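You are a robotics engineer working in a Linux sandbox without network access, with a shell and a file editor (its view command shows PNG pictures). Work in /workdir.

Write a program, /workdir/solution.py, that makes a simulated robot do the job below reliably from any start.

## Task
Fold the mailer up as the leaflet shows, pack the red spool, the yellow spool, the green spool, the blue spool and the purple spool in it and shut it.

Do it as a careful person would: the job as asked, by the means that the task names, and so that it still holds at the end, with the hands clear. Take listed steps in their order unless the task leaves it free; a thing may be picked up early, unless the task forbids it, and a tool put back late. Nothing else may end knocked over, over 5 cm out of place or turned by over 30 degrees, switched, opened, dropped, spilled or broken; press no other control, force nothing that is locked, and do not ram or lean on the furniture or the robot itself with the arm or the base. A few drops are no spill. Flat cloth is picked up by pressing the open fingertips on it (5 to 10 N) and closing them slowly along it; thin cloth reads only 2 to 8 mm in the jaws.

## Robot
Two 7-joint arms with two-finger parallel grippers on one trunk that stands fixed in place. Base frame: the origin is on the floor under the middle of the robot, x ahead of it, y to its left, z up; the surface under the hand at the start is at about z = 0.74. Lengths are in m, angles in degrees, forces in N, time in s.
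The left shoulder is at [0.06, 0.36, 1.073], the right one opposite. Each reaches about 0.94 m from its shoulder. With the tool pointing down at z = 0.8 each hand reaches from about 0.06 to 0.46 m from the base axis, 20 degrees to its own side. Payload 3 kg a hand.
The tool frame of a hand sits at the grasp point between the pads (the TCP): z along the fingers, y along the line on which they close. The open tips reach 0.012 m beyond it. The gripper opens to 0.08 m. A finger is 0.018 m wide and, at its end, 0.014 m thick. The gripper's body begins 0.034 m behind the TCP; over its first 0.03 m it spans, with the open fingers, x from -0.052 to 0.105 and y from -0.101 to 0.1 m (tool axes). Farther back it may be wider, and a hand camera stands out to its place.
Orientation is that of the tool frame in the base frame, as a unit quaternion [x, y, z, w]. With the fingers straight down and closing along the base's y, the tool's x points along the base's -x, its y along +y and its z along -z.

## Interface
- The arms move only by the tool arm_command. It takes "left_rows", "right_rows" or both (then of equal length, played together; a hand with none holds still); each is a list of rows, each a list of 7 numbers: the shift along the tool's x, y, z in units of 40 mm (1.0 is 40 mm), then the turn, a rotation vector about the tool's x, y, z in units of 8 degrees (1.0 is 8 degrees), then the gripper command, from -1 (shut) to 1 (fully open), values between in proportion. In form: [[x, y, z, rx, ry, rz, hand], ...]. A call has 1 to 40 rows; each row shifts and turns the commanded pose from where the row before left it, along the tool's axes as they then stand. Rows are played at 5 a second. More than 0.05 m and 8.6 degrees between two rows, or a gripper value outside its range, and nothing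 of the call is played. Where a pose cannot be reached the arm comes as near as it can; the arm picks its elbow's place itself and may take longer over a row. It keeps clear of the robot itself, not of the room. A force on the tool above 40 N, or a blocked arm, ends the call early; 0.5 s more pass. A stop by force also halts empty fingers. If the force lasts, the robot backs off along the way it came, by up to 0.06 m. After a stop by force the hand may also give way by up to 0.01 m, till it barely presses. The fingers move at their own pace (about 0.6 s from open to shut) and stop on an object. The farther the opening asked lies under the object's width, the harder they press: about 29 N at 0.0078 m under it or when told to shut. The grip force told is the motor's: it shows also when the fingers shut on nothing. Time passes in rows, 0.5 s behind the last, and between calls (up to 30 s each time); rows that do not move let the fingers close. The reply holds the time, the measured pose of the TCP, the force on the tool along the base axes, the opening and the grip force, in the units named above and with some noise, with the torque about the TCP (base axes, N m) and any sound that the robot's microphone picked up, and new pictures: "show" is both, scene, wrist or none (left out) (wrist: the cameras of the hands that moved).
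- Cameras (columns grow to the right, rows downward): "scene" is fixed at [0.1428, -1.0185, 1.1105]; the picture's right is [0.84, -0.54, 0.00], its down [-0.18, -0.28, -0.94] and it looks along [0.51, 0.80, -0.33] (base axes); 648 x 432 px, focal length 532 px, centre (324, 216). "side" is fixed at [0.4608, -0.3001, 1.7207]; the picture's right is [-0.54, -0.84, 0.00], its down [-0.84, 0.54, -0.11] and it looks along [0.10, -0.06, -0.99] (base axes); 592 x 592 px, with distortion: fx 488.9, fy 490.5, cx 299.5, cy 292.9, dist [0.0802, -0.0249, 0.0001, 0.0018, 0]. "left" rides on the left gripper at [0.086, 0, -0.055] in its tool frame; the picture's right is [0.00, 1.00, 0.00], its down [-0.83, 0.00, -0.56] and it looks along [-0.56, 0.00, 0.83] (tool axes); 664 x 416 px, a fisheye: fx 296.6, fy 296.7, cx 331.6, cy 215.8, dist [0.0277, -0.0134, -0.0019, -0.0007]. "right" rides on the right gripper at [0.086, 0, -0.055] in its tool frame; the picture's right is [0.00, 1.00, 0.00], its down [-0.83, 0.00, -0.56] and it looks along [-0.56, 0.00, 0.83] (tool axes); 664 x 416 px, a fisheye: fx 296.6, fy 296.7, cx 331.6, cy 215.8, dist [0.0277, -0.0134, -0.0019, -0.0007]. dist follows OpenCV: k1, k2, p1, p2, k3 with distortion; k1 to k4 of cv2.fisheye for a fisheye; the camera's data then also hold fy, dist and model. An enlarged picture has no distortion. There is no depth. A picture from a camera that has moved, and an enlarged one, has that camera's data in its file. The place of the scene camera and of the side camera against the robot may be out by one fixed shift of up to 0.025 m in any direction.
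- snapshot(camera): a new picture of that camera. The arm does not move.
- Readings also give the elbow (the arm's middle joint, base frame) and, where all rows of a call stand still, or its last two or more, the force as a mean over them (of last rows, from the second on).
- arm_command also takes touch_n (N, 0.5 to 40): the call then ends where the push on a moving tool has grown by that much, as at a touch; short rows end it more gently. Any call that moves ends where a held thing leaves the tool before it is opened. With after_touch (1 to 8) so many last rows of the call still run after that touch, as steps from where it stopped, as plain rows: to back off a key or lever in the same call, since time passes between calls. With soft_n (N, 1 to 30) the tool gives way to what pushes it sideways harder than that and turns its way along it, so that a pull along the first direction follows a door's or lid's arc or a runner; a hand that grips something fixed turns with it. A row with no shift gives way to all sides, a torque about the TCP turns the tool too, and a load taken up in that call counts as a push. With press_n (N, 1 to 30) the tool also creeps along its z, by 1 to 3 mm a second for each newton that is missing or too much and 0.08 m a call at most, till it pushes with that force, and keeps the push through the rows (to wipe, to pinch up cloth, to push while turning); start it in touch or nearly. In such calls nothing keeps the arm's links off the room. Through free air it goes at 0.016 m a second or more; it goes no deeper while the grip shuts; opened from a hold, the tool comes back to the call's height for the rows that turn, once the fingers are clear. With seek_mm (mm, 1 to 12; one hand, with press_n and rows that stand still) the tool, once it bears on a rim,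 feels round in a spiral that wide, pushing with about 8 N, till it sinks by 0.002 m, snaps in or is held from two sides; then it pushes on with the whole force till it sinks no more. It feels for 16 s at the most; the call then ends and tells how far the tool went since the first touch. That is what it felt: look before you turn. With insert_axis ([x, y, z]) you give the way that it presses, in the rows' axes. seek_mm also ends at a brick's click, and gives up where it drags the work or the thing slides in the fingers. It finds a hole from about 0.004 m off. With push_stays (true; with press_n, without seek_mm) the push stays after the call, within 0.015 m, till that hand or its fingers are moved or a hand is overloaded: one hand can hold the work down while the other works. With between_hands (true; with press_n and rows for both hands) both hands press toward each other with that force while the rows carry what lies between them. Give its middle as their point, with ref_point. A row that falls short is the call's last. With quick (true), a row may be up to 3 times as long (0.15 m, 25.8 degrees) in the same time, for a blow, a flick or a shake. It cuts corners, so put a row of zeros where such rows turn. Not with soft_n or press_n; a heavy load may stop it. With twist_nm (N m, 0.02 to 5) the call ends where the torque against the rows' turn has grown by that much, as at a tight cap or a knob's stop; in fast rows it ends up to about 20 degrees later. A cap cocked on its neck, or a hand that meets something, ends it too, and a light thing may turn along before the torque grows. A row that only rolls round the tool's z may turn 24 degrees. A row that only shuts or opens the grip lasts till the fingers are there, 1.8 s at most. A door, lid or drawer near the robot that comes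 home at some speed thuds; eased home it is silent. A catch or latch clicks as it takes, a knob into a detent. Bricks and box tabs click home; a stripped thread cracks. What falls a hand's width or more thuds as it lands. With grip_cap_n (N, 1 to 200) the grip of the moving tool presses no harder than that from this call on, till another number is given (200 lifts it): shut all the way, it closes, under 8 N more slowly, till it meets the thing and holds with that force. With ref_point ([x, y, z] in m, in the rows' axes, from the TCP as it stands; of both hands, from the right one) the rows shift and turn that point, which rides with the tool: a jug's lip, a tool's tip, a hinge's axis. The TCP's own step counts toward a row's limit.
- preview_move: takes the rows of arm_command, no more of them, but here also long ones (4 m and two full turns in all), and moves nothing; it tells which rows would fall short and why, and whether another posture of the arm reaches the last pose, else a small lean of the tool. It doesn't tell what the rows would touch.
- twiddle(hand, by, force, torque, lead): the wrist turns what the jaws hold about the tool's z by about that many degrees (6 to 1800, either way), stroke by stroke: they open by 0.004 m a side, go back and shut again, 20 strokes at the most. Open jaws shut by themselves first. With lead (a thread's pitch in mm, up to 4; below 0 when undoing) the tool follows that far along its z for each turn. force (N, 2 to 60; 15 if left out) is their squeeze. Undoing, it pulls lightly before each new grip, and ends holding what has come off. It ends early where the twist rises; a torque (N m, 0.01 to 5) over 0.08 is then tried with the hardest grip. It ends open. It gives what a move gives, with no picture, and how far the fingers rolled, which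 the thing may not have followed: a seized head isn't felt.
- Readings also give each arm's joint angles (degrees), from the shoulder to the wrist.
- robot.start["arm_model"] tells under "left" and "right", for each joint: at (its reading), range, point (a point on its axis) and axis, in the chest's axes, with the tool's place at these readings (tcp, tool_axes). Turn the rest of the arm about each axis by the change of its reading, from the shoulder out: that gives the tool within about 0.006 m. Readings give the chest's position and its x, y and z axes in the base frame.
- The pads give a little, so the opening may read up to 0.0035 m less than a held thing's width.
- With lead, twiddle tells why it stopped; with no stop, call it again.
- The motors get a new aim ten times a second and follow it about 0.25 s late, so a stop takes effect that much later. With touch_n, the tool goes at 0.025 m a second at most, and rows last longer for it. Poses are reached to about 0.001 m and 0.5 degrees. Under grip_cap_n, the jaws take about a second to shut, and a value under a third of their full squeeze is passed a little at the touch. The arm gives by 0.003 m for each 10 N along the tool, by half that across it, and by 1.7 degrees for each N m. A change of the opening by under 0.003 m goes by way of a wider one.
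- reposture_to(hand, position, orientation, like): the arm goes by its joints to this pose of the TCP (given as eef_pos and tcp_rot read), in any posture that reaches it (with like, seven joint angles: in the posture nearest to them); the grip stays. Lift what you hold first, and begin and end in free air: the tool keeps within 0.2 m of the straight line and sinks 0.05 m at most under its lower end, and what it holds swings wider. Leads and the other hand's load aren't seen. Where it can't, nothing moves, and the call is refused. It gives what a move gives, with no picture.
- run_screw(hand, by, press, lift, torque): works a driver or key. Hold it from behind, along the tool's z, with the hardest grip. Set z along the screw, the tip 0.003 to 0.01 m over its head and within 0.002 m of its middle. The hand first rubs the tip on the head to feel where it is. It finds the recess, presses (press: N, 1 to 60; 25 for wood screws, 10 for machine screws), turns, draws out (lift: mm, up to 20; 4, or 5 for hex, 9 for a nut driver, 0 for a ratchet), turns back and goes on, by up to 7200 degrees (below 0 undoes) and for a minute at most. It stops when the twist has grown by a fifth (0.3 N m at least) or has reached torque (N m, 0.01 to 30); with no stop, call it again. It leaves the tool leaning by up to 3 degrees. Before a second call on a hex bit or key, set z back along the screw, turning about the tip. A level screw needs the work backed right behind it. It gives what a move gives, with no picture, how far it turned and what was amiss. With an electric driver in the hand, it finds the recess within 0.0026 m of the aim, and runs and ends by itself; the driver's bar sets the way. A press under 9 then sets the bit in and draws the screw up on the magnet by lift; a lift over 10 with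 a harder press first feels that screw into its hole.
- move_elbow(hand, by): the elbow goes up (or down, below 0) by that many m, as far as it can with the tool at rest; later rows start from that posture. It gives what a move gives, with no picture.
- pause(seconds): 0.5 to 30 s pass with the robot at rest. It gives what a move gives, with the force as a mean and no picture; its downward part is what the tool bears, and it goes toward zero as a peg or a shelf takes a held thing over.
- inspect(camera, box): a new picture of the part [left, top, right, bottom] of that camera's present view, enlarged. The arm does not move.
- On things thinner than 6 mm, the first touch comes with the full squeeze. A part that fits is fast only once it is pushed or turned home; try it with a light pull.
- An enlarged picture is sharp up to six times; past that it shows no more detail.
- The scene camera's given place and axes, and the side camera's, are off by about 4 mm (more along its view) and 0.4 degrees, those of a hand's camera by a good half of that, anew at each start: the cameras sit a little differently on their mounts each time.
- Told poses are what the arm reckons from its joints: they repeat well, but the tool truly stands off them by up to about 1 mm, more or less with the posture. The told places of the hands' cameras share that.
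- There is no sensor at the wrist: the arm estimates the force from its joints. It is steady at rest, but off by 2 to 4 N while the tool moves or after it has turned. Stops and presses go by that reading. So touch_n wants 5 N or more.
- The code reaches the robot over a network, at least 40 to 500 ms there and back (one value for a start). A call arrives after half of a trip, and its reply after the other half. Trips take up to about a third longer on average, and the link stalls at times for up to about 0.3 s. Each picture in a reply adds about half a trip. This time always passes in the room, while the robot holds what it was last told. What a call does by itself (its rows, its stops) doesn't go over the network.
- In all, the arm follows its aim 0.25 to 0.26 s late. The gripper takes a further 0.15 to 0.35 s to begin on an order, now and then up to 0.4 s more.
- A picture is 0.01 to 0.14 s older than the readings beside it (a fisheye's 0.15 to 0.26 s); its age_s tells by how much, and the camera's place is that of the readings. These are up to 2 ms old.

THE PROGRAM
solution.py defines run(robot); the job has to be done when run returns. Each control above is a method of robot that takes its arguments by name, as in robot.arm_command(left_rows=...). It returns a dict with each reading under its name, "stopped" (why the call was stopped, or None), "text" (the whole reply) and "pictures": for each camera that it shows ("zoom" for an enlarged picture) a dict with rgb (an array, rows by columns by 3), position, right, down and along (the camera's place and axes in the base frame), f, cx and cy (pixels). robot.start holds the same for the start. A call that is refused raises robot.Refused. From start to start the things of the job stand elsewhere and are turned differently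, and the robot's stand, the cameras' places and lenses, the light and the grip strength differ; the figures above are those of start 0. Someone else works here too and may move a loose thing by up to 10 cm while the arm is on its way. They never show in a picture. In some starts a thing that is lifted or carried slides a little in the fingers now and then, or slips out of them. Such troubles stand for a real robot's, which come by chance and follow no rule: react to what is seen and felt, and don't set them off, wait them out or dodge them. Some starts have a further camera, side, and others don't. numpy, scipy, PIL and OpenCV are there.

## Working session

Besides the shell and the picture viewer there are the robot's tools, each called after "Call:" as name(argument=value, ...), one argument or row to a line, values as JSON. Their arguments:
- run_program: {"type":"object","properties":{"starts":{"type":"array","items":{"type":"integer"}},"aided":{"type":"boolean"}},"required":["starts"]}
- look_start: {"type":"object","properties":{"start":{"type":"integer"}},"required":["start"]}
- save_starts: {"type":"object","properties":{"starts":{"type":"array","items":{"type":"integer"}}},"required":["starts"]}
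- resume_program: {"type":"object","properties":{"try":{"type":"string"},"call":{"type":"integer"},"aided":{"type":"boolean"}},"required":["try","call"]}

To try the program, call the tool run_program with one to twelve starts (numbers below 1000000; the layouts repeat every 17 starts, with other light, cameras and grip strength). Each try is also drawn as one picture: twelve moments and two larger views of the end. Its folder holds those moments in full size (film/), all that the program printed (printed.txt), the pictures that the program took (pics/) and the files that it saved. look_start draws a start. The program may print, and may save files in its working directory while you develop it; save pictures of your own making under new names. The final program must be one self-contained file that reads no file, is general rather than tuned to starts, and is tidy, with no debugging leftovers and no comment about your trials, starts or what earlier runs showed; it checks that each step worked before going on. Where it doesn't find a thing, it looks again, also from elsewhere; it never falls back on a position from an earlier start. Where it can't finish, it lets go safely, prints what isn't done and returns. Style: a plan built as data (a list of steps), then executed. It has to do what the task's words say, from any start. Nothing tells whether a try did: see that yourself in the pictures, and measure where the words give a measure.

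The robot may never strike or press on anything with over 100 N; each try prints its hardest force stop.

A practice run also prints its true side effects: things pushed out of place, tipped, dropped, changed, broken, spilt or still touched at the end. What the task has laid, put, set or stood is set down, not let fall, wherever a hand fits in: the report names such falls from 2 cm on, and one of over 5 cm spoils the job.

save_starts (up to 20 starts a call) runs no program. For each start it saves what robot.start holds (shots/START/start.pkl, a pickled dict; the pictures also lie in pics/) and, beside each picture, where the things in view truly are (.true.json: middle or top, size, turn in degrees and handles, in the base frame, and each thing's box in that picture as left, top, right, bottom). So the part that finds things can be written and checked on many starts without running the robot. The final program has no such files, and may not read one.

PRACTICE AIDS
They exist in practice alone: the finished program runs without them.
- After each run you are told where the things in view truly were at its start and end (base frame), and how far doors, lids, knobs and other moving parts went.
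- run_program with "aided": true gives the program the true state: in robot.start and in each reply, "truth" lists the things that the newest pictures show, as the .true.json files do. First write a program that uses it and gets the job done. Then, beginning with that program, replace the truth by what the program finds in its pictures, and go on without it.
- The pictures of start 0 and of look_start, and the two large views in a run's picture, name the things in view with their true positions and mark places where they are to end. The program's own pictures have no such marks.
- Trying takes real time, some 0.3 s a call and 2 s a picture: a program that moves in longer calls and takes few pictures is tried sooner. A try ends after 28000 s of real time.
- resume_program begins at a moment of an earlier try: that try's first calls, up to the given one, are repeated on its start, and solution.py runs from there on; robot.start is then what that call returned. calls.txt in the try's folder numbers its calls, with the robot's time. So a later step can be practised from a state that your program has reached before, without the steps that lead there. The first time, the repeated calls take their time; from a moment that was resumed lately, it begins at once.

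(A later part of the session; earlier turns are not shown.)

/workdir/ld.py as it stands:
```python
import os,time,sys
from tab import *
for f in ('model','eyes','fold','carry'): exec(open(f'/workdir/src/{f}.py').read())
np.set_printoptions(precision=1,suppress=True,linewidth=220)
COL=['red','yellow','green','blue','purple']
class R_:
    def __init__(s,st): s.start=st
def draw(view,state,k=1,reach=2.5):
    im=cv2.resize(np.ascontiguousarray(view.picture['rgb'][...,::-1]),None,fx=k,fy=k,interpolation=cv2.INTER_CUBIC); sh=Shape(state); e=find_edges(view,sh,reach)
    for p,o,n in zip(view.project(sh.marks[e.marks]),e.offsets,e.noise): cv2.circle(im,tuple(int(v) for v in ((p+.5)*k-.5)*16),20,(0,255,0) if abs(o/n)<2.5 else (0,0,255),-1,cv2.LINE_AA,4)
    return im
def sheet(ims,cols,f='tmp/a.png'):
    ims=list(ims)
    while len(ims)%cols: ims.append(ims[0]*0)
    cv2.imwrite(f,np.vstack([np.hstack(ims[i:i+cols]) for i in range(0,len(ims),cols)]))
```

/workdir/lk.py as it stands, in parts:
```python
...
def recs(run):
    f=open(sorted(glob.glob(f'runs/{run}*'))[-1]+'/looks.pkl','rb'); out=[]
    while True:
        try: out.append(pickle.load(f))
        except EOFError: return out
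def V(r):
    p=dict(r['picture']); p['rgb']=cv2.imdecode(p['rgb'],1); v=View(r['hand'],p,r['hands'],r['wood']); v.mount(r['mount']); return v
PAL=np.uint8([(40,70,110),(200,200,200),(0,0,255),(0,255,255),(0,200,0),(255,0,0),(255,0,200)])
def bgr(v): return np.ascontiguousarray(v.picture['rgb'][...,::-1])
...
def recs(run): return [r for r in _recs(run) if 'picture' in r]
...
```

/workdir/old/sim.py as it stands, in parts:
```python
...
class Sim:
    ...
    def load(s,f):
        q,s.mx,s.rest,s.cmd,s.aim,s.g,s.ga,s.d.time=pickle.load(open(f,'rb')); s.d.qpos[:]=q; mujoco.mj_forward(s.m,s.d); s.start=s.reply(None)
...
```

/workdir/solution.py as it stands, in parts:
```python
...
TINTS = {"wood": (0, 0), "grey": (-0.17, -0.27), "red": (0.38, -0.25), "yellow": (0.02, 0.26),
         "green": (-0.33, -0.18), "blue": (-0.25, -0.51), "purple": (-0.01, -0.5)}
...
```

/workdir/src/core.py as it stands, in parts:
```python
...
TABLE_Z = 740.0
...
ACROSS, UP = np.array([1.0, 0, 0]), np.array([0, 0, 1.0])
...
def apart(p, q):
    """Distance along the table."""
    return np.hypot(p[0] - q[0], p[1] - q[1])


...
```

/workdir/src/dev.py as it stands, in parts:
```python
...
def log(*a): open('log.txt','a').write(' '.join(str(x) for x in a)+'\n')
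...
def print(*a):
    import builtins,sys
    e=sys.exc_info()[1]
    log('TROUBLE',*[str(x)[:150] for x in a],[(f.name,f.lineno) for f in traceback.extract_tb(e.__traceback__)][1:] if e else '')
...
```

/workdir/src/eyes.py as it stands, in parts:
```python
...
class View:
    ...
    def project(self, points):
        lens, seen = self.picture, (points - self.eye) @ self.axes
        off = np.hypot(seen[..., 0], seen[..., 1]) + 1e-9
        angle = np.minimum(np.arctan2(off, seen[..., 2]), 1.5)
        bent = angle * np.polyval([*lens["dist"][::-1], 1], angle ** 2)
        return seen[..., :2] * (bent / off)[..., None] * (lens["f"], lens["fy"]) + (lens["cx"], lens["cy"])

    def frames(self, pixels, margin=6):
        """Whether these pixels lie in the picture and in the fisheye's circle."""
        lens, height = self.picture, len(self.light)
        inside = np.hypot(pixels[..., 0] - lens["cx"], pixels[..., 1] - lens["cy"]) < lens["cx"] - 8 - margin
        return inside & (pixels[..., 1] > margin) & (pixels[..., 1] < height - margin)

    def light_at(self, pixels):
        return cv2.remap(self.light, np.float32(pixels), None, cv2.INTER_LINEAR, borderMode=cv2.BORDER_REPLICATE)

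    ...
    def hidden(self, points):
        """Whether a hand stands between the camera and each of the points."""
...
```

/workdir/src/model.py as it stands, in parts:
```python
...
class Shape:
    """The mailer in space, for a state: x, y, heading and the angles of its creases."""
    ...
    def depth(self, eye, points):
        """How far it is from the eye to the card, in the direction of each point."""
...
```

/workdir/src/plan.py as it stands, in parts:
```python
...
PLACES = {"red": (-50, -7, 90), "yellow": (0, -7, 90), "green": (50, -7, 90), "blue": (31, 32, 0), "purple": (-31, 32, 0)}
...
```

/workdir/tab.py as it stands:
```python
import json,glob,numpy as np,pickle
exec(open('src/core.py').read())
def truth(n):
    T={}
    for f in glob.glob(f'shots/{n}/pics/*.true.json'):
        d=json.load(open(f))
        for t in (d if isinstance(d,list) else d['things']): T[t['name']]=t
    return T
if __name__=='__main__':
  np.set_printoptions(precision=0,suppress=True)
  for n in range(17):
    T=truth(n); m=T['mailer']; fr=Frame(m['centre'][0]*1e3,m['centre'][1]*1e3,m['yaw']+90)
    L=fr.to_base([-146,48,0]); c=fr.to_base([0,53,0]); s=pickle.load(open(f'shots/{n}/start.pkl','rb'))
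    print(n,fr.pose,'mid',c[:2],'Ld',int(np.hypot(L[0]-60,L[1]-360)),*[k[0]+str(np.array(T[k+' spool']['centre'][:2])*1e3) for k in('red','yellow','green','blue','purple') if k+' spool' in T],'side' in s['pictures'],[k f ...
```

```bash
cd /workdir && cat src/carry.py
```

```text
# ---------------------------------------------------------------- moving spools

LOW, OVER_WALL = 38, 60               # the fingertips' heights for carrying a spool


def grip_yaw(job, hand, colour, wanted):
    """The yaw near wanted at which the open fingers have room on both sides of the spool."""
    taken = job.cluttered | job.spool_cells(but=colour)
    if job.angles["front wall"] > 45:
        taken |= cover(job.frame, PANELS["floor"].outline) & ~cover(job.frame, mirrored((84, -54), (84, 56)))
    room, place = room_from(taken), job.spools[colour]

    def merit(yaw):
        fingers = [room[cell_of(place + reach * np.array([-sin(yaw), cos(yaw)]))] for reach in (-44, -30, 30, 44)]
        return min(*fingers, 26) - abs(yaw - wanted) / 30

    return max(SIDE[hand] * np.arange(-15, 121, 15), key=merit)


def pick(job, hand, colour, yaw):
    """Look at a spool from close above it, and take it."""
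    arms = job.arms
    for _ in range(4):
        place = job.spools[colour]
        arms.travel({hand: aim((*place, 75), grip_yaw(job, hand, colour, yaw), opening=64)}, 75)
        job.require(colour in job.look_at_spools(hand), f"the {colour} spool isn't to be seen")
        if apart(place, job.spools[colour]) < 12:
            break
    boxed = cover(job.frame, PANELS["floor"].outline)[cell_of(job.spools[colour])]
    grip = aim((*job.spools[colour], 6 + CARD * boxed), arms.aim[hand][3], opening=50 if boxed else 64, pace=EASY)
    arms.go(hand, changed(grip, z=52, pace=BRISK), grip, *[changed(grip, opening=12)] * 4)
    job.picked[hand] = arms.aim[hand]
    require_held(job, hand)


def has_spool(arms, hand):
    return arms.aim[hand][6] == 12 and 17 < arms.opening(hand) < 46


def require_held(job, hand):
    job.require(has_spool(job.arms, hand), "the spool isn't in the jaws")


def carry(job, hand, goal, height):
    """Take the held spool over the aim goal."""
    job.arms.move({hand: [changed(job.arms.aim[hand], z=height, pace=BRISK), changed(goal, height, 12, FAST)]}, patience=0)
    require_held(job, hand)


def put(job, hand, goal, height):
    """Carry the held spool to the aim goal at this height, set it down and let go."""
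    carry(job, hand, goal, height)
    job.arms.move({hand: [changed(goal, goal[2] + 14, 12, BRISK), changed(goal, opening=12, pace=SLOW)]}, patience=0)
    job.arms.go(hand, *[changed(goal, opening=45)] * 4, changed(goal, 75, 45, BRISK))


def park(job, colour, needed):
    """Set a spool down at the nearest free place off the needed cells."""
    place = job.spools[colour]
    hand = "left" if reaches("left", place) and place[1] > job.frame.origin[1] else "right"
    cells = np.moveaxis(GRID, -1, 0)
    on_table = (cells[0] > job.spot.origin[0] - 55) & (cells[1] > min(y for _, y in job.spools.values()) - 8)
    free = (on_table & reaches(hand, cells) & (reaches("left", cells) | (cells[1] < job.spot.origin[1]))
            & (room_from(needed) > 40) & (room_from(job.cluttered | job.spool_cells(but=colour)) > 58))
    job.require(free.any(), f"there is no free place for the {colour} spool")
    goal = GRID[free][np.argmin(distance_from(place)[free])]
    job.arms.travel({OTHER[hand]: ASIDE[OTHER[hand]]}, OVER_TRAY)
    pick(job, hand, colour, 45 * SIDE[hand])
    goal = aim(goal + 6 * UP, job.arms.aim[hand][3])
    put(job, hand, goal, LOW)
    job.spools[colour] = goal[:2]
    job.arms.go(hand, *[changed(goal, 90, 70)] * 2)
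    job.require(colour in job.look_at_spools(hand), f"the {colour} spool isn't where it was set aside")


def watch_box(job):
    """Look into the open box from both sides, from far enough to leave either hand room to work."""
    aims = {hand: job.frame.aim((s * 255, 0, 200), s * 90, opening=80) for hand, s in SIDE.items()}
    job.arms.move({hand: [changed(a, z=max(job.arms.aim[hand][2], 110)), a] for hand, a in aims.items()})
    views = job.views_from([aims])
    job.locate(views)
    job.spools.update(find_spools(views, PLACES))


def pack(job, colour, x, y, yaw):
    """Put a spool at its place in the box."""

    def is_in_place():
        return apart(job.spools[colour], job.frame.to_base((x, y, 0))) < 15

    watch_box(job)
    if is_in_place():
        return
    across = job.frame.from_base([*job.spools[colour], 0])[0]
    hand = "left" if reaches("left", job.spools[colour]) and across < 0 else "right"
    pick(job, hand, colour, 90 * SIDE[hand])
    if abs(across) > 170:
        carry(job, hand, job.frame.aim((205 * np.sign(across), y, 0), yaw * SIDE[hand]), LOW)
    job.look(OTHER[hand])
    put(job, hand, job.frame.aim((x, y, 6 + CARD), yaw * SIDE[hand]), OVER_WALL)
    watch_box(job)
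    job.require(is_in_place(), f"the {colour} spool isn't at its place in the box")


# ---------------------------------------------------------------- moving the blank

ASIDE = {"left": aim((520, 200, OVER_LID), -55, opening=70), "right": aim((590, -620, OVER_LID), 55, opening=70)}
WORK_ROOM = mirrored((150, -66), (145, 120), (134, 222), (80, 284))    # what folding needs free of tall things
HAND_ROOM = [(-165, -265), (165, -265), (165, 190), (245, 190), (245, 500), (-165, 500)]    # ... and of spools

# Where a hand can bear on the flat blank's edge: the point, the yaw that faces it, and the opening.
Touch = namedtuple("Touch", "point yaw opening")
GRIPS = [(Touch((-136.5, 0), -90, 70), Touch((136.5, 0), 90, 70)),
         (Touch((-87.2, -143), -90, 0), Touch((87.2, -143), 90, 0)),
         (Touch((0, -165), 0, 76), Touch((0, 271), 180, 76))]
SHOVES = [Touch((s * 136, 44), s * 90, 70) for s in (-1, 1)]


def choose_spot(job):
    """Where both hands reach all round the blank, and nothing stands in their way.

    The blank's front points well to the left of the right shoulder, so that the left hand has room there.
    """

    def cost(frame):
        def distance(hand, *point):
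            return apart(frame.to_base((*point, 0)), SHOULDER[hand])

        x, y = frame.origin[:2] - SHOULDER["right"]
        strains = distance("left", -45, 215) - 860, 220 - distance("right", 0, -225), 322 - distance("right", 70, -105)
        return (np.sum(cover(frame, WORK_ROOM) & job.cluttered) * 4 + np.maximum(strains, 0) @ (8, 8, 2)
                + apart(frame.origin, (475, -180)) + 4 * abs(np.degrees(np.arctan2(y, x)) - 23 - frame.heading))

    return min((Frame(x, y, heading) for x in range(435, 476, 10) for y in range(-280, -129, 10)
                for heading in range(-12, 7, 3)), key=cost)


def touching(frame, hand, touch, gap=0, z=0, pace=FAST):
    out = np.array([sin(touch.yaw), -cos(touch.yaw)])
    yaw = 90 * SIDE[hand] + wrap(frame.heading + touch.yaw - 90 * SIDE[hand])
    return aim(frame.to_base((*touch.point + (FINGER_HALF + gap) * out, z)), yaw, opening=touch.opening, pace=pace)


def can_grip(frame, grip):
    aims = {hand: touching(frame, hand, touch) for hand, touch in grip.items()}
    return all(reaches(hand, a) and abs(a[3] - 90 * SIDE[hand]) < 52 for hand, a in aims.items())


def way_between(start, goal, cluttered):
    """The blank's poses on its way. It goes toward the robot first; a wide turn is made where it has room."""
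    swing = (goal.heading - start.heading + 130) % 360 - 130
    first = np.array([*start.to_base(MIDDLE)[:2], start.heading])
    last = np.array([*goal.to_base(MIDDLE)[:2], start.heading + swing])
    if abs(swing) > 55:
        cramped = np.maximum(0, 255 - room_from(cluttered & (GRID[..., 0] > 480)))
        pivot = GRID.reshape(-1, 3)[np.argmin(distance_from((535, -220)) + 5 * cramped), :2]
        stops = [first, (*pivot, first[2]), (*pivot, last[2]), last]
    else:
        stops = [first, (min(first[0], last[0]), (first[1] + last[1]) / 2, first[2] + swing / 3), last]
    poses = [first]
    for stop in stops[1:]:
        poses += list(np.linspace(poses[-1], stop, int(np.linalg.norm((stop - poses[-1]) / (11, 11, 3))) + 2)[1:])
    return [Frame(*Frame(*pose).to_base(-MIDDLE)[:2], pose[2]) for pose in poses]


def plan_carries(frame, goal, cluttered):
    """The grips that bring the blank to the goal, each with the poses that it takes it through.

    Where the left hand can't reach the blank, the right hand shoves it over.
    """
    carries = []
    while len(carries) < 5 and (apart(frame.origin, goal.origin) > 9 or abs(wrap(frame.heading - goal.heading)) > 3):
        way = way_between(frame, goal, cluttered)
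        grips = [dict(zip(HANDS, pair[::order])) for pair in GRIPS for order in (1, -1)]
        lengths = [next((i for i, pose in enumerate(way) if not can_grip(pose, grip)), len(way)) for grip in grips]
        if max(lengths) > 2:
            carries.append((grips[np.argmax(lengths)], way[:max(lengths)]))
        else:
            touch = min(SHOVES, key=lambda shove: frame.to_base((*shove.point, 0))[1])
            way = [Frame(*frame.to_base(-far * sin(touch.yaw) * ACROSS)[:2], frame.heading) for far in range(0, 57, 8)]
            carries.append(({"right": touch}, way))
        frame = carries[-1][1][-1]
    return carries


def bring_blank(job):
    """Slide the blank to the work spot between the two hands, after setting aside the spools in its way."""
    arms = job.arms
    job.spot = choose_spot(job)
    for _ in range(20):
        unwind_wrist(job)
        carries = plan_carries(job.frame, job.spot, job.cluttered)
        needed = cover(job.spot, HAND_ROOM)
        for grip, way in carries:
            for pose in way:
                needed |= cover(pose, BLANK)
                for hand, touch in grip.items():
                    needed |= distance_from(touching(pose, hand, touch, -15)) < 55
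        room = room_from(needed)
        in_the_way = [colour for colour, place in job.spools.items() if room[cell_of(place)] < 27]
        if in_the_way:
            park(job, max(in_the_way, key=lambda colour: job.spools[colour][1]), needed)
            continue
        if not carries:
            return
        grip, way = carries[0]
        arms.travel({**ASIDE, **{hand: touching(way[0], hand, touch, 8, 90) for hand, touch in grip.items()}}, 75)
        job.look(*grip)
        error = job.frame.pose - way[0].pose
        if np.hypot(*error[:2]) > 10 or abs(wrap(error[2])) > 3:
            continue
        way = [Frame(*pose.pose + error * part) for pose, part in zip(way, np.linspace(1, 0, len(way)))]
        levels = arms.feel_table({hand: touching(way[0], hand, touch, 7) for hand, touch in grip.items()})
        stages = [(way[0], 7, SLOW), (way[0], 7, SLOW), (way[0], -2.5, 3), *((pose, -2.5, 6) for pose in way), (way[-1], 7, SLOW)]
        arms.move({hand: [*(touching(pose, hand, touch, gap, levels[hand] + SKIM + 0.2, pace) for pose, gap, pace in stages),
                          touching(way[-1], hand, touch, 8, 90)] for hand, touch in grip.items()})
        job.frame = way[-1]
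        job.look(*grip)
    raise Trouble("the blank doesn't come to the work spot")
```

```bash
cd /workdir && cat v7.py && cat lk.py && cat v4.py && cat rs && cat tr && cat lg && ls runs | tail -30; nproc
```

```text
exec(open("lk.py").read())
R=[]
for d in sorted(glob.glob('runs/*/looks.pkl')):
    run=d.split('/')[1]
    if run[:3] in sys.argv[1].split(','): R+=[(run,r) for r in recs(run) if r['step'].startswith(('find','bring','pack')) and r['truth'] is not None and r['hands'][r['hand']][6]>40]
def evaluate(verbose=False):
    st={}; fp=[]; miss=[]; ims=[]
    for run,r in R:
        v=V(r); S=find_spools([v],PLACES); sh_=Shape(r['truth'])
        for c in PLACES:
            p=r['spools'].get(c)
            if p is None: continue
            p=p-TABLE_Z*UP; ring=p+np.array([[0,0,0],[22,0,0],[-22,0,0],[0,22,0],[0,-22,0]])
            if c in S and apart(S[c],p)>25 and p[2]<20: fp.append((run,r['call'],c,S[c].round(),round(apart(S[c],v.eye)/v.eye[2],1))); q=np.r_[S[c],11]
            elif p[2]<20 and apart(p,v.eye)<1.1*v.eye[2] and v.frames(v.project(ring)).all() and not v.hidden(ring).any() and (sh_.depth(v.eye,ring)>np.linalg.norm(ring-v.eye,axis=1)).all():
                st.setdefault((c,v.eye[2]<230),[]).append(apart(S[c],p) if c in S else np.nan)
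                if c in S: continue
                miss.append((run,r['call'],c)); q=p
            else: continue
            cc=tuple(v.project(q)); ims.append(np.vstack([cv2.getRectSubPix(i,(100,100),cc) for i in (bgr(v),PAL[v.kind])]))
    for k in sorted(st): a=np.array(st[k]); print(k[0],'near' if k[1] else 'far',len(a),'miss',np.isnan(a).sum(),f'err {np.nanmean(a):.1f} {np.nanmax(a):.1f}',end=' | ')
    print('\nfalse',len(fp),fp[:6],'miss',miss[:6])
    if ims: sheet(ims[:24],12)
evaluate()
exec(open("ld.py").read())
exec(open('src/plan.py').read())
AB={k:''.join(w[0] for w in k.split()) for k in CREASES}
def recs(run):
    f=open(sorted(glob.glob(f'runs/{run}*'))[-1]+'/looks.pkl','rb'); out=[]
    while True:
        try: out.append(pickle.load(f))
        except EOFError: return out
def V(r):
    p=dict(r['picture']); p['rgb']=cv2.imdecode(p['rgb'],1); v=View(r['hand'],p,r['hands'],r['wood']); v.mount(r['mount']); return v
PAL=np.uint8([(40,70,110),(200,200,200),(0,0,255),(0,255,255),(0,200,0),(255,0,0),(255,0,200)])
def bgr(v): return np.ascontiguousarray(v.picture['rgb'][...,::-1])
def sh(st): return ' '.join(f"{AB[k]}{v:.0f}" for k,v in zip(CREASES,st[3:]) if abs(v)>1.5)
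def jobs(run):
    f=open(sorted(glob.glob(f'runs/{run}*'))[-1]+'/jobs.pkl','rb'); out=[]
    while True:
        try: out.append(pickle.load(f))
        except EOFError: return out
_recs=recs
def recs(run): return [r for r in _recs(run) if 'picture' in r]
def locs(run):
    R=_recs(run); out=[]
    for i,r in enumerate(R):
        if 'locate' in r: out.append((r,[q for q in R[:i] if 'picture' in q][-r['locate']:]))
    return out
def mkjob(g,cl,st):
    j=Job.__new__(Job); j.cluttered=cl; j.mounts={h:np.zeros(6) for h in HANDS}
    for r in g: j.mounts[r['hand']]=r['mount']
    j.take(st); return j
_W={}
def woods(run):
    if run not in _W:
        R=[r for r in _recs(run) if 'picture' in r]; _W[run]={h:V({**next(r for r in R if r['hand']==h),'wood':None}).wood for h in HANDS}
    return _W[run]
def recs(run):
    R=[r for r in _recs(run) if 'picture' in r]
    if run[:3]<='057':
        for r in R: r['wood']=woods(run)[r['hand']]
    return R
def locs(run):
    R=_recs(run); P=recs(run); out=[]; n=0
    for r in R:
        if 'locate' in r: out.append((r,P[n-r['locate']:n]))
        else: n+=1
    return out
exec(open("lk.py").read())
for d in sorted(glob.glob('runs/*/looks.pkl')):
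    run=d.split('/')[1]
    if run<sys.argv[1]: continue
    R=[r for r in recs(run) if r['step']=='find the things'][:4]
    if not R: continue
    vs=[V(r) for r in R]; S=find_spools(vs,PLACES); T=R[-1]['spools']
    print(run,*[f"{apart(S[c],T[c]):.0f}" if c in S and c in T else '-' for c in PLACES],end=' | ')
#!/usr/bin/env python3
# ./rs RUN 'step done prefix' nsteps ['extra code']  -> builds a resuming solution.py
import sys,pickle,glob,os,zlib
f=open(sorted(glob.glob(f'runs/{sys.argv[1]}*'))[-1]+'/jobs.pkl','rb')
while True:
    r=pickle.load(f)
    if r[0].startswith(sys.argv[2]): break
open('tmp/x.py','w').write(f'''
import zlib
SAVED=zlib.decompress({zlib.compress(pickle.dumps(r))!r})
def after(job): pass
{sys.argv[4] if len(sys.argv)>4 else ''}
def run(robot):
    try:
        job,i=revive(robot,SAVED); NOW['job']=job
        for s in PLAN[i:i+{sys.argv[3]}]:
            NOW['step']=s.name; log('##',s.name,CALLS[0]); unwind_wrist(job); s.act(job,*s.arguments)
            pickle.dump((s.name,CALLS[0],{{k:(v.pose if isinstance(v,Frame) else v) for k,v in vars(job).items() if k!='arms'}},job.arms.aim),open('jobs.pkl','ab'))
        after(job)
    except Exception: log(traceback.format_exc()[-700:])
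''')
os.system('./mk tmp/x.py'); print('resume at call',r[1])
#!/bin/bash
# troubles of a run: ./tr 041 [lines before]
for d in /workdir/runs/${1}*; do echo "== $(basename $d)"; sed 's/  */ /g; s/\[ /[/g; s/\. / /g; s/\.\]/]/g; s/(the readings are.*\[(/[(/; s/out of reach, approached as far as the arm can//' $d/log.txt | grep -v '^ STOP' | grep -B${2:-1} -E 'TROUBLE|Traceback' | grep -v '^--' | cut -c1-230 | head -${3:-12}; done
#!/bin/bash
cat $(ls -d /workdir/runs/${1}* | tail -1)/log.txt | sed 's/  */ /g; s/\[ /[/g; s/\. / /g; s/\.\]/]/g'
042_start26
043_start26
044_start20
044_start26
044_start31
045_start26
046_start20
046_start26
046_start31
047_start20
047_start26
047_start31
048_start26
049_start26
050_start20
050_start28
050_start29
050_start31
051_start28
052_start28
053_start28
054_start28
055_start100
055_start101
055_start103
055_start104
055_start106
055_start107
056_start106
057_start106
2
```

View /workdir/tmp/a.png

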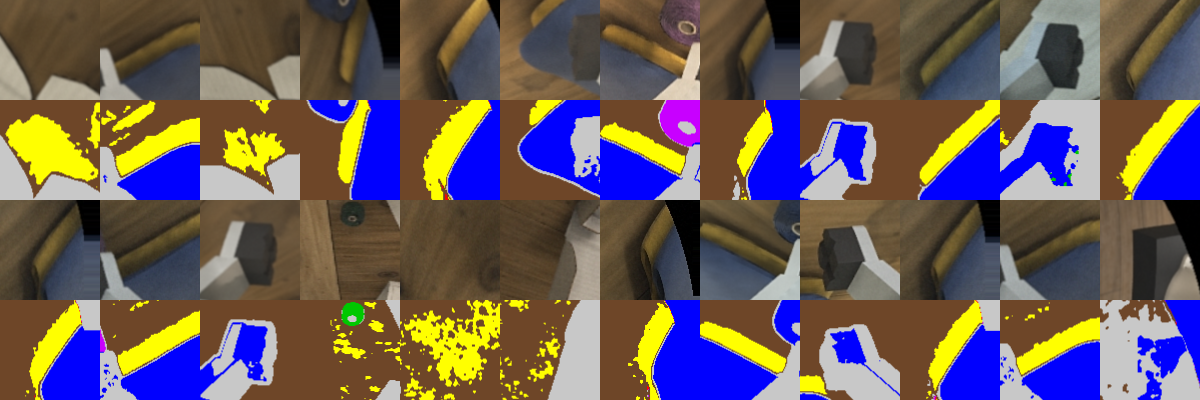

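```bash
cd /workdir && cat ld.py && cat > v8.py <<'E'
exec(open("lk.py").read())
import random
R=[]
for d in sorted(glob.glob('runs/*/looks.pkl')):
    run=d.split('/')[1]
    if run[:3] in sys.argv[1].split(','): R+=[(run,r) for r in recs(run) if r['step'].startswith(('find','bring','pack')) and r['truth'] is not None and r['hands'][r['hand']][6]>40]
random.seed(1); random.shuffle(R); ims=[]
for run,r in R:
    v=V(r); sh_=Shape(r['truth'])
    for c in ('yellow',random.choice(list(PLACES))):
        p=r['spools'].get(c)
        if p is None: continue
        p=p-TABLE_Z*UP; ring=p+np.array([[0,0,0],[22,0,0],[-22,0,0],[0,22,0],[0,-22,0]])
        if p[2]<20 and apart(p,v.eye)<1.3*v.eye[2] and v.frames(v.project(ring)).all() and not v.hidden(ring).any():
            g=np.stack(np.mgrid[-32:32:.64,-32:32:.64,0:1],-1)[:,:,0]+p+[0,0,11]
            px=np.float32(v.project(g))
            ims.append(np.vstack([cv2.remap(i,px,None,cv2.INTER_LINEAR) for i in (bgr(v),PAL[v.kind])]))
    if len(ims)>=36: break
sheet(ims[:36],12)
E
python3 v8.py 041,050,055
```

```text
import os,time,sys
from tab import *
for f in ('model','eyes','fold','carry'): exec(open(f'/workdir/src/{f}.py').read())
np.set_printoptions(precision=1,suppress=True,linewidth=220)
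COL=['red','yellow','green','blue','purple']
class R_:
    def __init__(s,st): s.start=st
def draw(view,state,k=1,reach=2.5):
    im=cv2.resize(np.ascontiguousarray(view.picture['rgb'][...,::-1]),None,fx=k,fy=k,interpolation=cv2.INTER_CUBIC); sh=Shape(state); e=find_edges(view,sh,reach)
    for p,o,n in zip(view.project(sh.marks[e.marks]),e.offsets,e.noise): cv2.circle(im,tuple(int(v) for v in ((p+.5)*k-.5)*16),20,(0,255,0) if abs(o/n)<2.5 else (0,0,255),-1,cv2.LINE_AA,4)
    return im
def sheet(ims,cols,f='tmp/a.png'):
    ims=list(ims)
    while len(ims)%cols: ims.append(ims[0]*0)
    cv2.imwrite(f,np.vstack([np.hstack(ims[i:i+cols]) for i in range(0,len(ims),cols)]))
```

View /workdir/tmp/a.png

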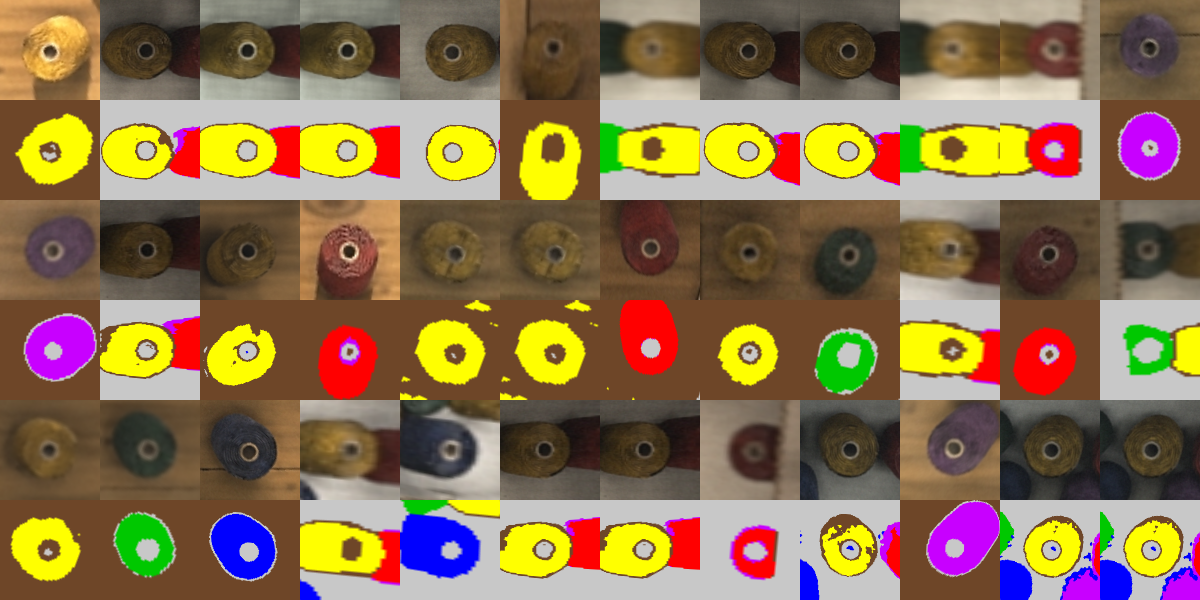

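```bash
cd /workdir && cat > v9.py <<'E'
exec(open("lk.py").read())
R=[]
for d in sorted(glob.glob('runs/*/looks.pkl')):
    run=d.split('/')[1]
    if run[:3] in sys.argv[1].split(','): R+=[(run,r) for r in recs(run) if r['step'].startswith(('find','bring','pack')) and r['truth'] is not None and r['hands'][r['hand']][6]>40]
radius = np.hypot(*np.mgrid[-16:17, -16:17])
def mean_over(image, inner, outer):
    ring = np.float32((radius >= inner) & (radius <= outer)); return cv2.filter2D(np.float32(image), -1, ring / ring.sum())
out=[]; t0=time.time()
for run,r in R:
    v=V(r); sh_=Shape(r['truth']); reach=int(1.4*v.eye[2])
    tops = np.stack(np.mgrid[-reach:reach, -reach:reach, 0:1], -1)[:, :, 0] + (*v.eye[:2], 23)
    px=v.project(tops); light=np.log(v.light_at(px)+8)
    kind=cv2.remap(v.kind,np.float32(px),None,cv2.INTER_NEAREST)*v.frames(px,2)
    core = mean_over(light, 3.5, 6) - mean_over(light, 9, 15)
    hole = mean_over(light, 3.5, 6) - mean_over(light, 0, 1.5)
    for c in PLACES:
        p=r['spools'].get(c)
        if p is None: continue
        p=p-TABLE_Z*UP
        if p[2]>20: continue
        thread=mean_over(kind==list(TINTS).index(c),10,16)
        m=np.minimum(core,.5)+thread
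        near=np.hypot(*np.moveaxis(tops[...,:2]-p[:2],-1,0))<30
        ring=p+np.array([[0,0,11],[18,0,11],[-18,0,11],[0,18,11],[0,-18,11]])
        vis=apart(p,v.eye)<1.3*v.eye[2] and v.frames(v.project(ring)).all() and not v.hidden(ring).any() and (sh_.depth(v.eye,ring)>np.linalg.norm(ring-v.eye,axis=1)).all()
        m=(core+1)*(thread>.65)
        for true,mask in ((1,near),(0,~near)):
            if true and not vis: continue
            i=np.unravel_index(np.argmax(m*mask),m.shape)
            if not true and m[i]*mask[i]<=0: continue
            q=tops[i] if m[i]*mask[i]>0 else p+[0,0,11]
            g=np.stack(np.mgrid[-32:32:.64,-32:32:.64,0:1],-1)[:,:,0]+q
            im=np.vstack([cv2.remap(k,np.float32(v.project(g)),None,cv2.INTER_LINEAR) for k in (bgr(v),PAL[v.kind])])
            out.append(dict(run=run,call=r['call'],c=c,true=true,core=core[i],hole=hole[i],thread=thread[i],err=apart(tops[i],p),h=v.eye[2],slant=apart(tops[i],v.eye)/v.eye[2],im=im,hid=v.hidden(q[None])[0]))
print(len(R),time.time()-t0)
pickle.dump(out,open('tmp/sp.pkl','wb'))
E
python3 v9.py 041,050,055; cat > v10.py <<'E'
exec(open("lk.py").read())
o=pickle.load(open('tmp/sp.pkl','rb'))
for c in PLACES:
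    T=[x for x in o if x['c']==c and x['true']]; F=[x for x in o if x['c']==c and not x['true']]
    ok=[x for x in T if x['err']<30]
    print(c,len(T),len(ok),'core',np.percentile([x['core'] for x in ok],[0,2,10,50]).round(2).tolist(),'err',np.percentile([x['err'] for x in ok],[50,90,100]),'false',len(F),np.sort([x['core'] for x in F])[::-1][:8].round(2).tolist())
T=sorted([x for x in o if x['true']],key=lambda x:x['core']*(x['err']<30))[:12]
F=sorted([x for x in o if not x['true']],key=lambda x:-x['core'])[:24]
for x in T+F: print(x['run'],x['call'],x['c'],*[f"{k}{x[k]:.2f}" for k in ('core','hole','thread','slant')],round(x['err']),round(x['h']),x['hid'])
sheet([x['im'] for x in T+F],12)
E
python3 v10.py
```

```text
414 95.9935531616211
red 107 107 core [0.37, 0.38, 0.4, 0.51] err [1.6 4.1 6.2] false 45 [0.5600000023841858, 0.5600000023841858, 0.47999998927116394, 0.46000000834465027, 0.44999998807907104, 0.44999998807907104, 0.44999998807907104, 0.44999998807907104]
yellow 153 153 core [0.17, 0.26, 0.3, 0.42] err [1.7 3.4 9.3] false 81 [0.3700000047683716, 0.27000001072883606, 0.25999999046325684, 0.25999999046325684, 0.25, 0.25, 0.23999999463558197, 0.23999999463558197]
green 112 112 core [0.33, 0.34, 0.38, 0.47] err [2.1 4.2 6.6] false 29 [0.05000000074505806, 0.05000000074505806, 0.05000000074505806, 0.05000000074505806, 0.03999999910593033, 0.029999999329447746, 0.029999999329447746, 0.029999999329447746]
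blue 178 178 core [0.27, 0.29, 0.35, 0.49] err [2.7 4.6 9.1] false 270 [0.6399999856948853, 0.6399999856948853, 0.6299999952316284, 0.6299999952316284, 0.6200000047683716, 0.5899999737739563, 0.5799999833106995, 0.5799999833106995]
purple 183 183 core [0.15, 0.18, 0.24, 0.33] err [ 2.4  4.8 12.4] false 45 [0.17000000178813934, 0.1599999964237213, 0.1599999964237213, 0.15000000596046448, 0.14000000059604645, 0.12999999523162842, 0.11999999731779099, 0.11999999731779099]
050_start28 2 purple core0.15 hole0.24 thread1.00 slant0.74 3 356 False
041_start31 3 purple core0.15 hole0.38 thread0.98 slant1.13 4 356 False
041_start19 34 purple core0.15 hole0.12 thread1.00 slant0.59 4 352 False
050_start31 3 purple core0.17 hole0.42 thread0.99 slant1.13 4 356 False
041_start21 3 yellow core0.17 hole0.01 thread1.00 slant0.93 7 355 False
055_start106 2 purple core0.18 hole0.48 thread1.00 slant0.58 2 357 False
055_start100 2 purple core0.18 hole0.44 thread1.00 slant0.59 3 357 False
041_start17 5 purple core0.18 hole-0.02 thread0.68 slant0.30 10 357 False
050_start20 5 purple core0.19 hole0.44 thread0.99 slant0.44 1 357 False
041_start17 2 purple core0.20 hole0.18 thread1.00 slant0.57 0 357 False
041_start20 5 purple core0.20 hole0.48 thread1.00 slant0.44 1 357 False
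041_start19 21 purple core0.22 hole0.23 thread1.00 slant0.59 3 354 False
041_start21 9 blue core0.64 hole-0.12 thread0.67 slant1.44 136 141 True
055_start106 15 blue core0.64 hole-0.15 thread0.67 slant1.32 138 152 True
055_start107 15 blue core0.63 hole-0.19 thread0.97 slant1.23 127 158 True
055_start101 15 blue core0.63 hole-0.19 thread0.80 slant1.28 131 154 True
050_start20 13 blue core0.62 hole-0.09 thread0.67 slant1.33 196 144 True
050_start29 13 blue core0.59 hole-0.23 thread0.78 slant1.12 88 141 True
041_start21 16 blue core0.58 hole-0.09 thread0.66 slant1.44 245 139 True
041_start19 6 blue core0.58 hole-0.14 thread0.82 slant1.70 580 356 False
050_start20 20 blue core0.57 hole-0.17 thread1.00 slant1.14 91 143 True
050_start29 180 red core0.56 hole-0.16 thread1.00 slant1.29 985 356 False
050_start29 178 red core0.56 hole-0.16 thread1.00 slant1.29 986 356 False
041_start21 13 blue core0.55 hole-0.06 thread0.66 slant1.41 125 139 True
055_start107 26 blue core0.54 hole-0.12 thread0.66 slant1.52 319 158 True
050_start29 5 blue core0.54 hole-0.14 thread0.68 slant1.78 568 358 True
055_start107 18 blue core0.53 hole-0.34 thread0.65 slant1.32 207 143 True
041_start31 13 blue core0.52 hole-0.37 thread0.65 slant1.16 278 141 True
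041_start21 20 blue core0.52 hole0.04 thread0.87 slant1.51 153 141 True
050_start31 13 blue core0.51 hole-0.39 thread0.65 slant1.15 265 142 True
050_start29 6 blue core0.50 hole-0.14 thread0.84 slant1.77 559 356 True
055_start103 15 blue core0.49 hole-0.13 thread0.68 slant1.25 318 155 True
055_start107 24 blue core0.49 hole-0.39 thread0.67 slant1.24 30 158 True
055_start103 36 blue core0.49 hole-0.02 thread0.68 slant1.68 200 156 True
055_start107 5 blue core0.49 hole-0.15 thread0.89 slant1.84 531 357 True
050_start29 2 red core0.48 hole-0.19 thread1.00 slant1.51 990 357 False
```

```bash
cd /workdir && python3 - <<'E'
s=open('v9.py').read()
s=s.replace("m=(core+1)*(thread>.65)","around=mean_over(kind==list(TINTS).index(c),30,36); m=(np.minimum(core,hole+.12)+1)*(thread-around>.62)*(np.hypot(*np.moveaxis(tops[...,:2]-v.eye[:2],-1,0))<reach)")
s=s.replace("-16:17, -16:17","-36:37, -36:37").replace("thread=thread[i],","thread=thread[i],around=around[i],score=m[i]-1,")
open('v9.py','w').write(s)
s=open('v10.py').read()
s=s.replace("x['core']","x['score']").replace("'thread','slant'","'thread','around','slant'").replace(".round(2).tolist()",".astype(float).round(2).tolist()").replace("[:24]","[:12]")
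open('v10.py','w').write(s)
E
python3 v9.py 041,050,055; python3 v10.py
```

```text
414 149.2686321735382
red 107 107 core [0.18, 0.27, 0.39, 0.5] err [1.6 4.1 5.3] false 32 [0.2, 0.2, 0.18, 0.18, 0.16, 0.16, 0.16, 0.15]
yellow 153 153 core [0.13, 0.19, 0.27, 0.41] err [1.8 3.4 9. ] false 46 [0.17, 0.17, 0.15, 0.15, 0.14, 0.13, 0.13, 0.12]
green 112 112 core [0.14, 0.25, 0.36, 0.47] err [2.1 4.1 7.1] false 13 [0.04, 0.04, 0.03, 0.03, 0.02, 0.02, 0.01, 0.0]
blue 178 178 core [0.07, 0.13, 0.32, 0.49] err [ 2.8  4.7 12. ] false 159 [0.17, 0.13, 0.13, 0.13, 0.12, 0.12, 0.12, 0.12]
purple 183 183 core [0.1, 0.15, 0.23, 0.32] err [ 2.4  4.7 10.1] false 31 [0.13, 0.12, 0.1, 0.1, 0.1, 0.09, 0.08, 0.06]
041_start17 2 blue core0.07 hole-0.03 thread0.72 around0.06 slant1.23 11 357 False
041_start19 32 blue core0.09 hole-0.03 thread0.84 around0.09 slant1.17 10 352 False
055_start101 2 purple core0.33 hole-0.02 thread0.94 around0.18 slant1.28 3 357 False
041_start19 23 blue core0.12 hole0.00 thread0.80 around0.14 slant1.17 5 354 False
055_start101 29 purple core0.20 hole0.00 thread0.99 around0.16 slant1.28 5 355 False
041_start19 21 blue core0.16 hole0.01 thread0.69 around0.05 slant1.16 12 354 False
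055_start104 238 yellow core0.14 hole0.01 thread0.69 around-0.00 slant1.26 9 260 False
041_start17 5 purple core0.14 hole0.01 thread0.65 around-0.00 slant0.28 10 357 False
055_start100 223 green core0.39 hole0.02 thread0.75 around0.13 slant1.15 2 357 False
041_start19 34 blue core0.25 hole0.02 thread0.80 around0.14 slant1.18 3 352 False
050_start28 2 purple core0.15 hole0.24 thread1.00 around0.03 slant0.74 3 356 False
041_start31 3 purple core0.15 hole0.38 thread0.98 around0.15 slant1.13 4 356 False
050_start29 178 red core0.20 hole0.11 thread1.00 around0.30 slant1.06 950 356 False
050_start29 180 red core0.20 hole0.10 thread1.00 around0.31 slant1.06 949 356 False
050_start29 2 red core0.18 hole0.14 thread0.92 around0.29 slant1.23 938 357 False
041_start19 23 red core0.18 hole0.07 thread0.96 around0.33 slant1.11 932 354 False
055_start100 9 blue core0.17 hole0.08 thread0.70 around0.07 slant1.30 114 141 True
055_start101 9 yellow core0.18 hole0.05 thread0.83 around0.18 slant1.28 605 140 False
055_start101 29 yellow core0.17 hole0.08 thread0.91 around0.29 slant1.05 618 355 False
041_start19 21 red core0.17 hole0.04 thread1.00 around0.34 slant1.13 940 354 False
041_start19 32 red core0.17 hole0.04 thread0.96 around0.32 slant1.12 935 352 False
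041_start19 34 red core0.16 hole0.04 thread1.00 around0.34 slant1.14 941 352 False
041_start19 2 red core0.16 hole0.03 thread0.99 around0.35 slant1.32 932 357 False
050_start31 16 yellow core0.15 hole0.06 thread0.81 around0.08 slant1.39 546 142 False
```

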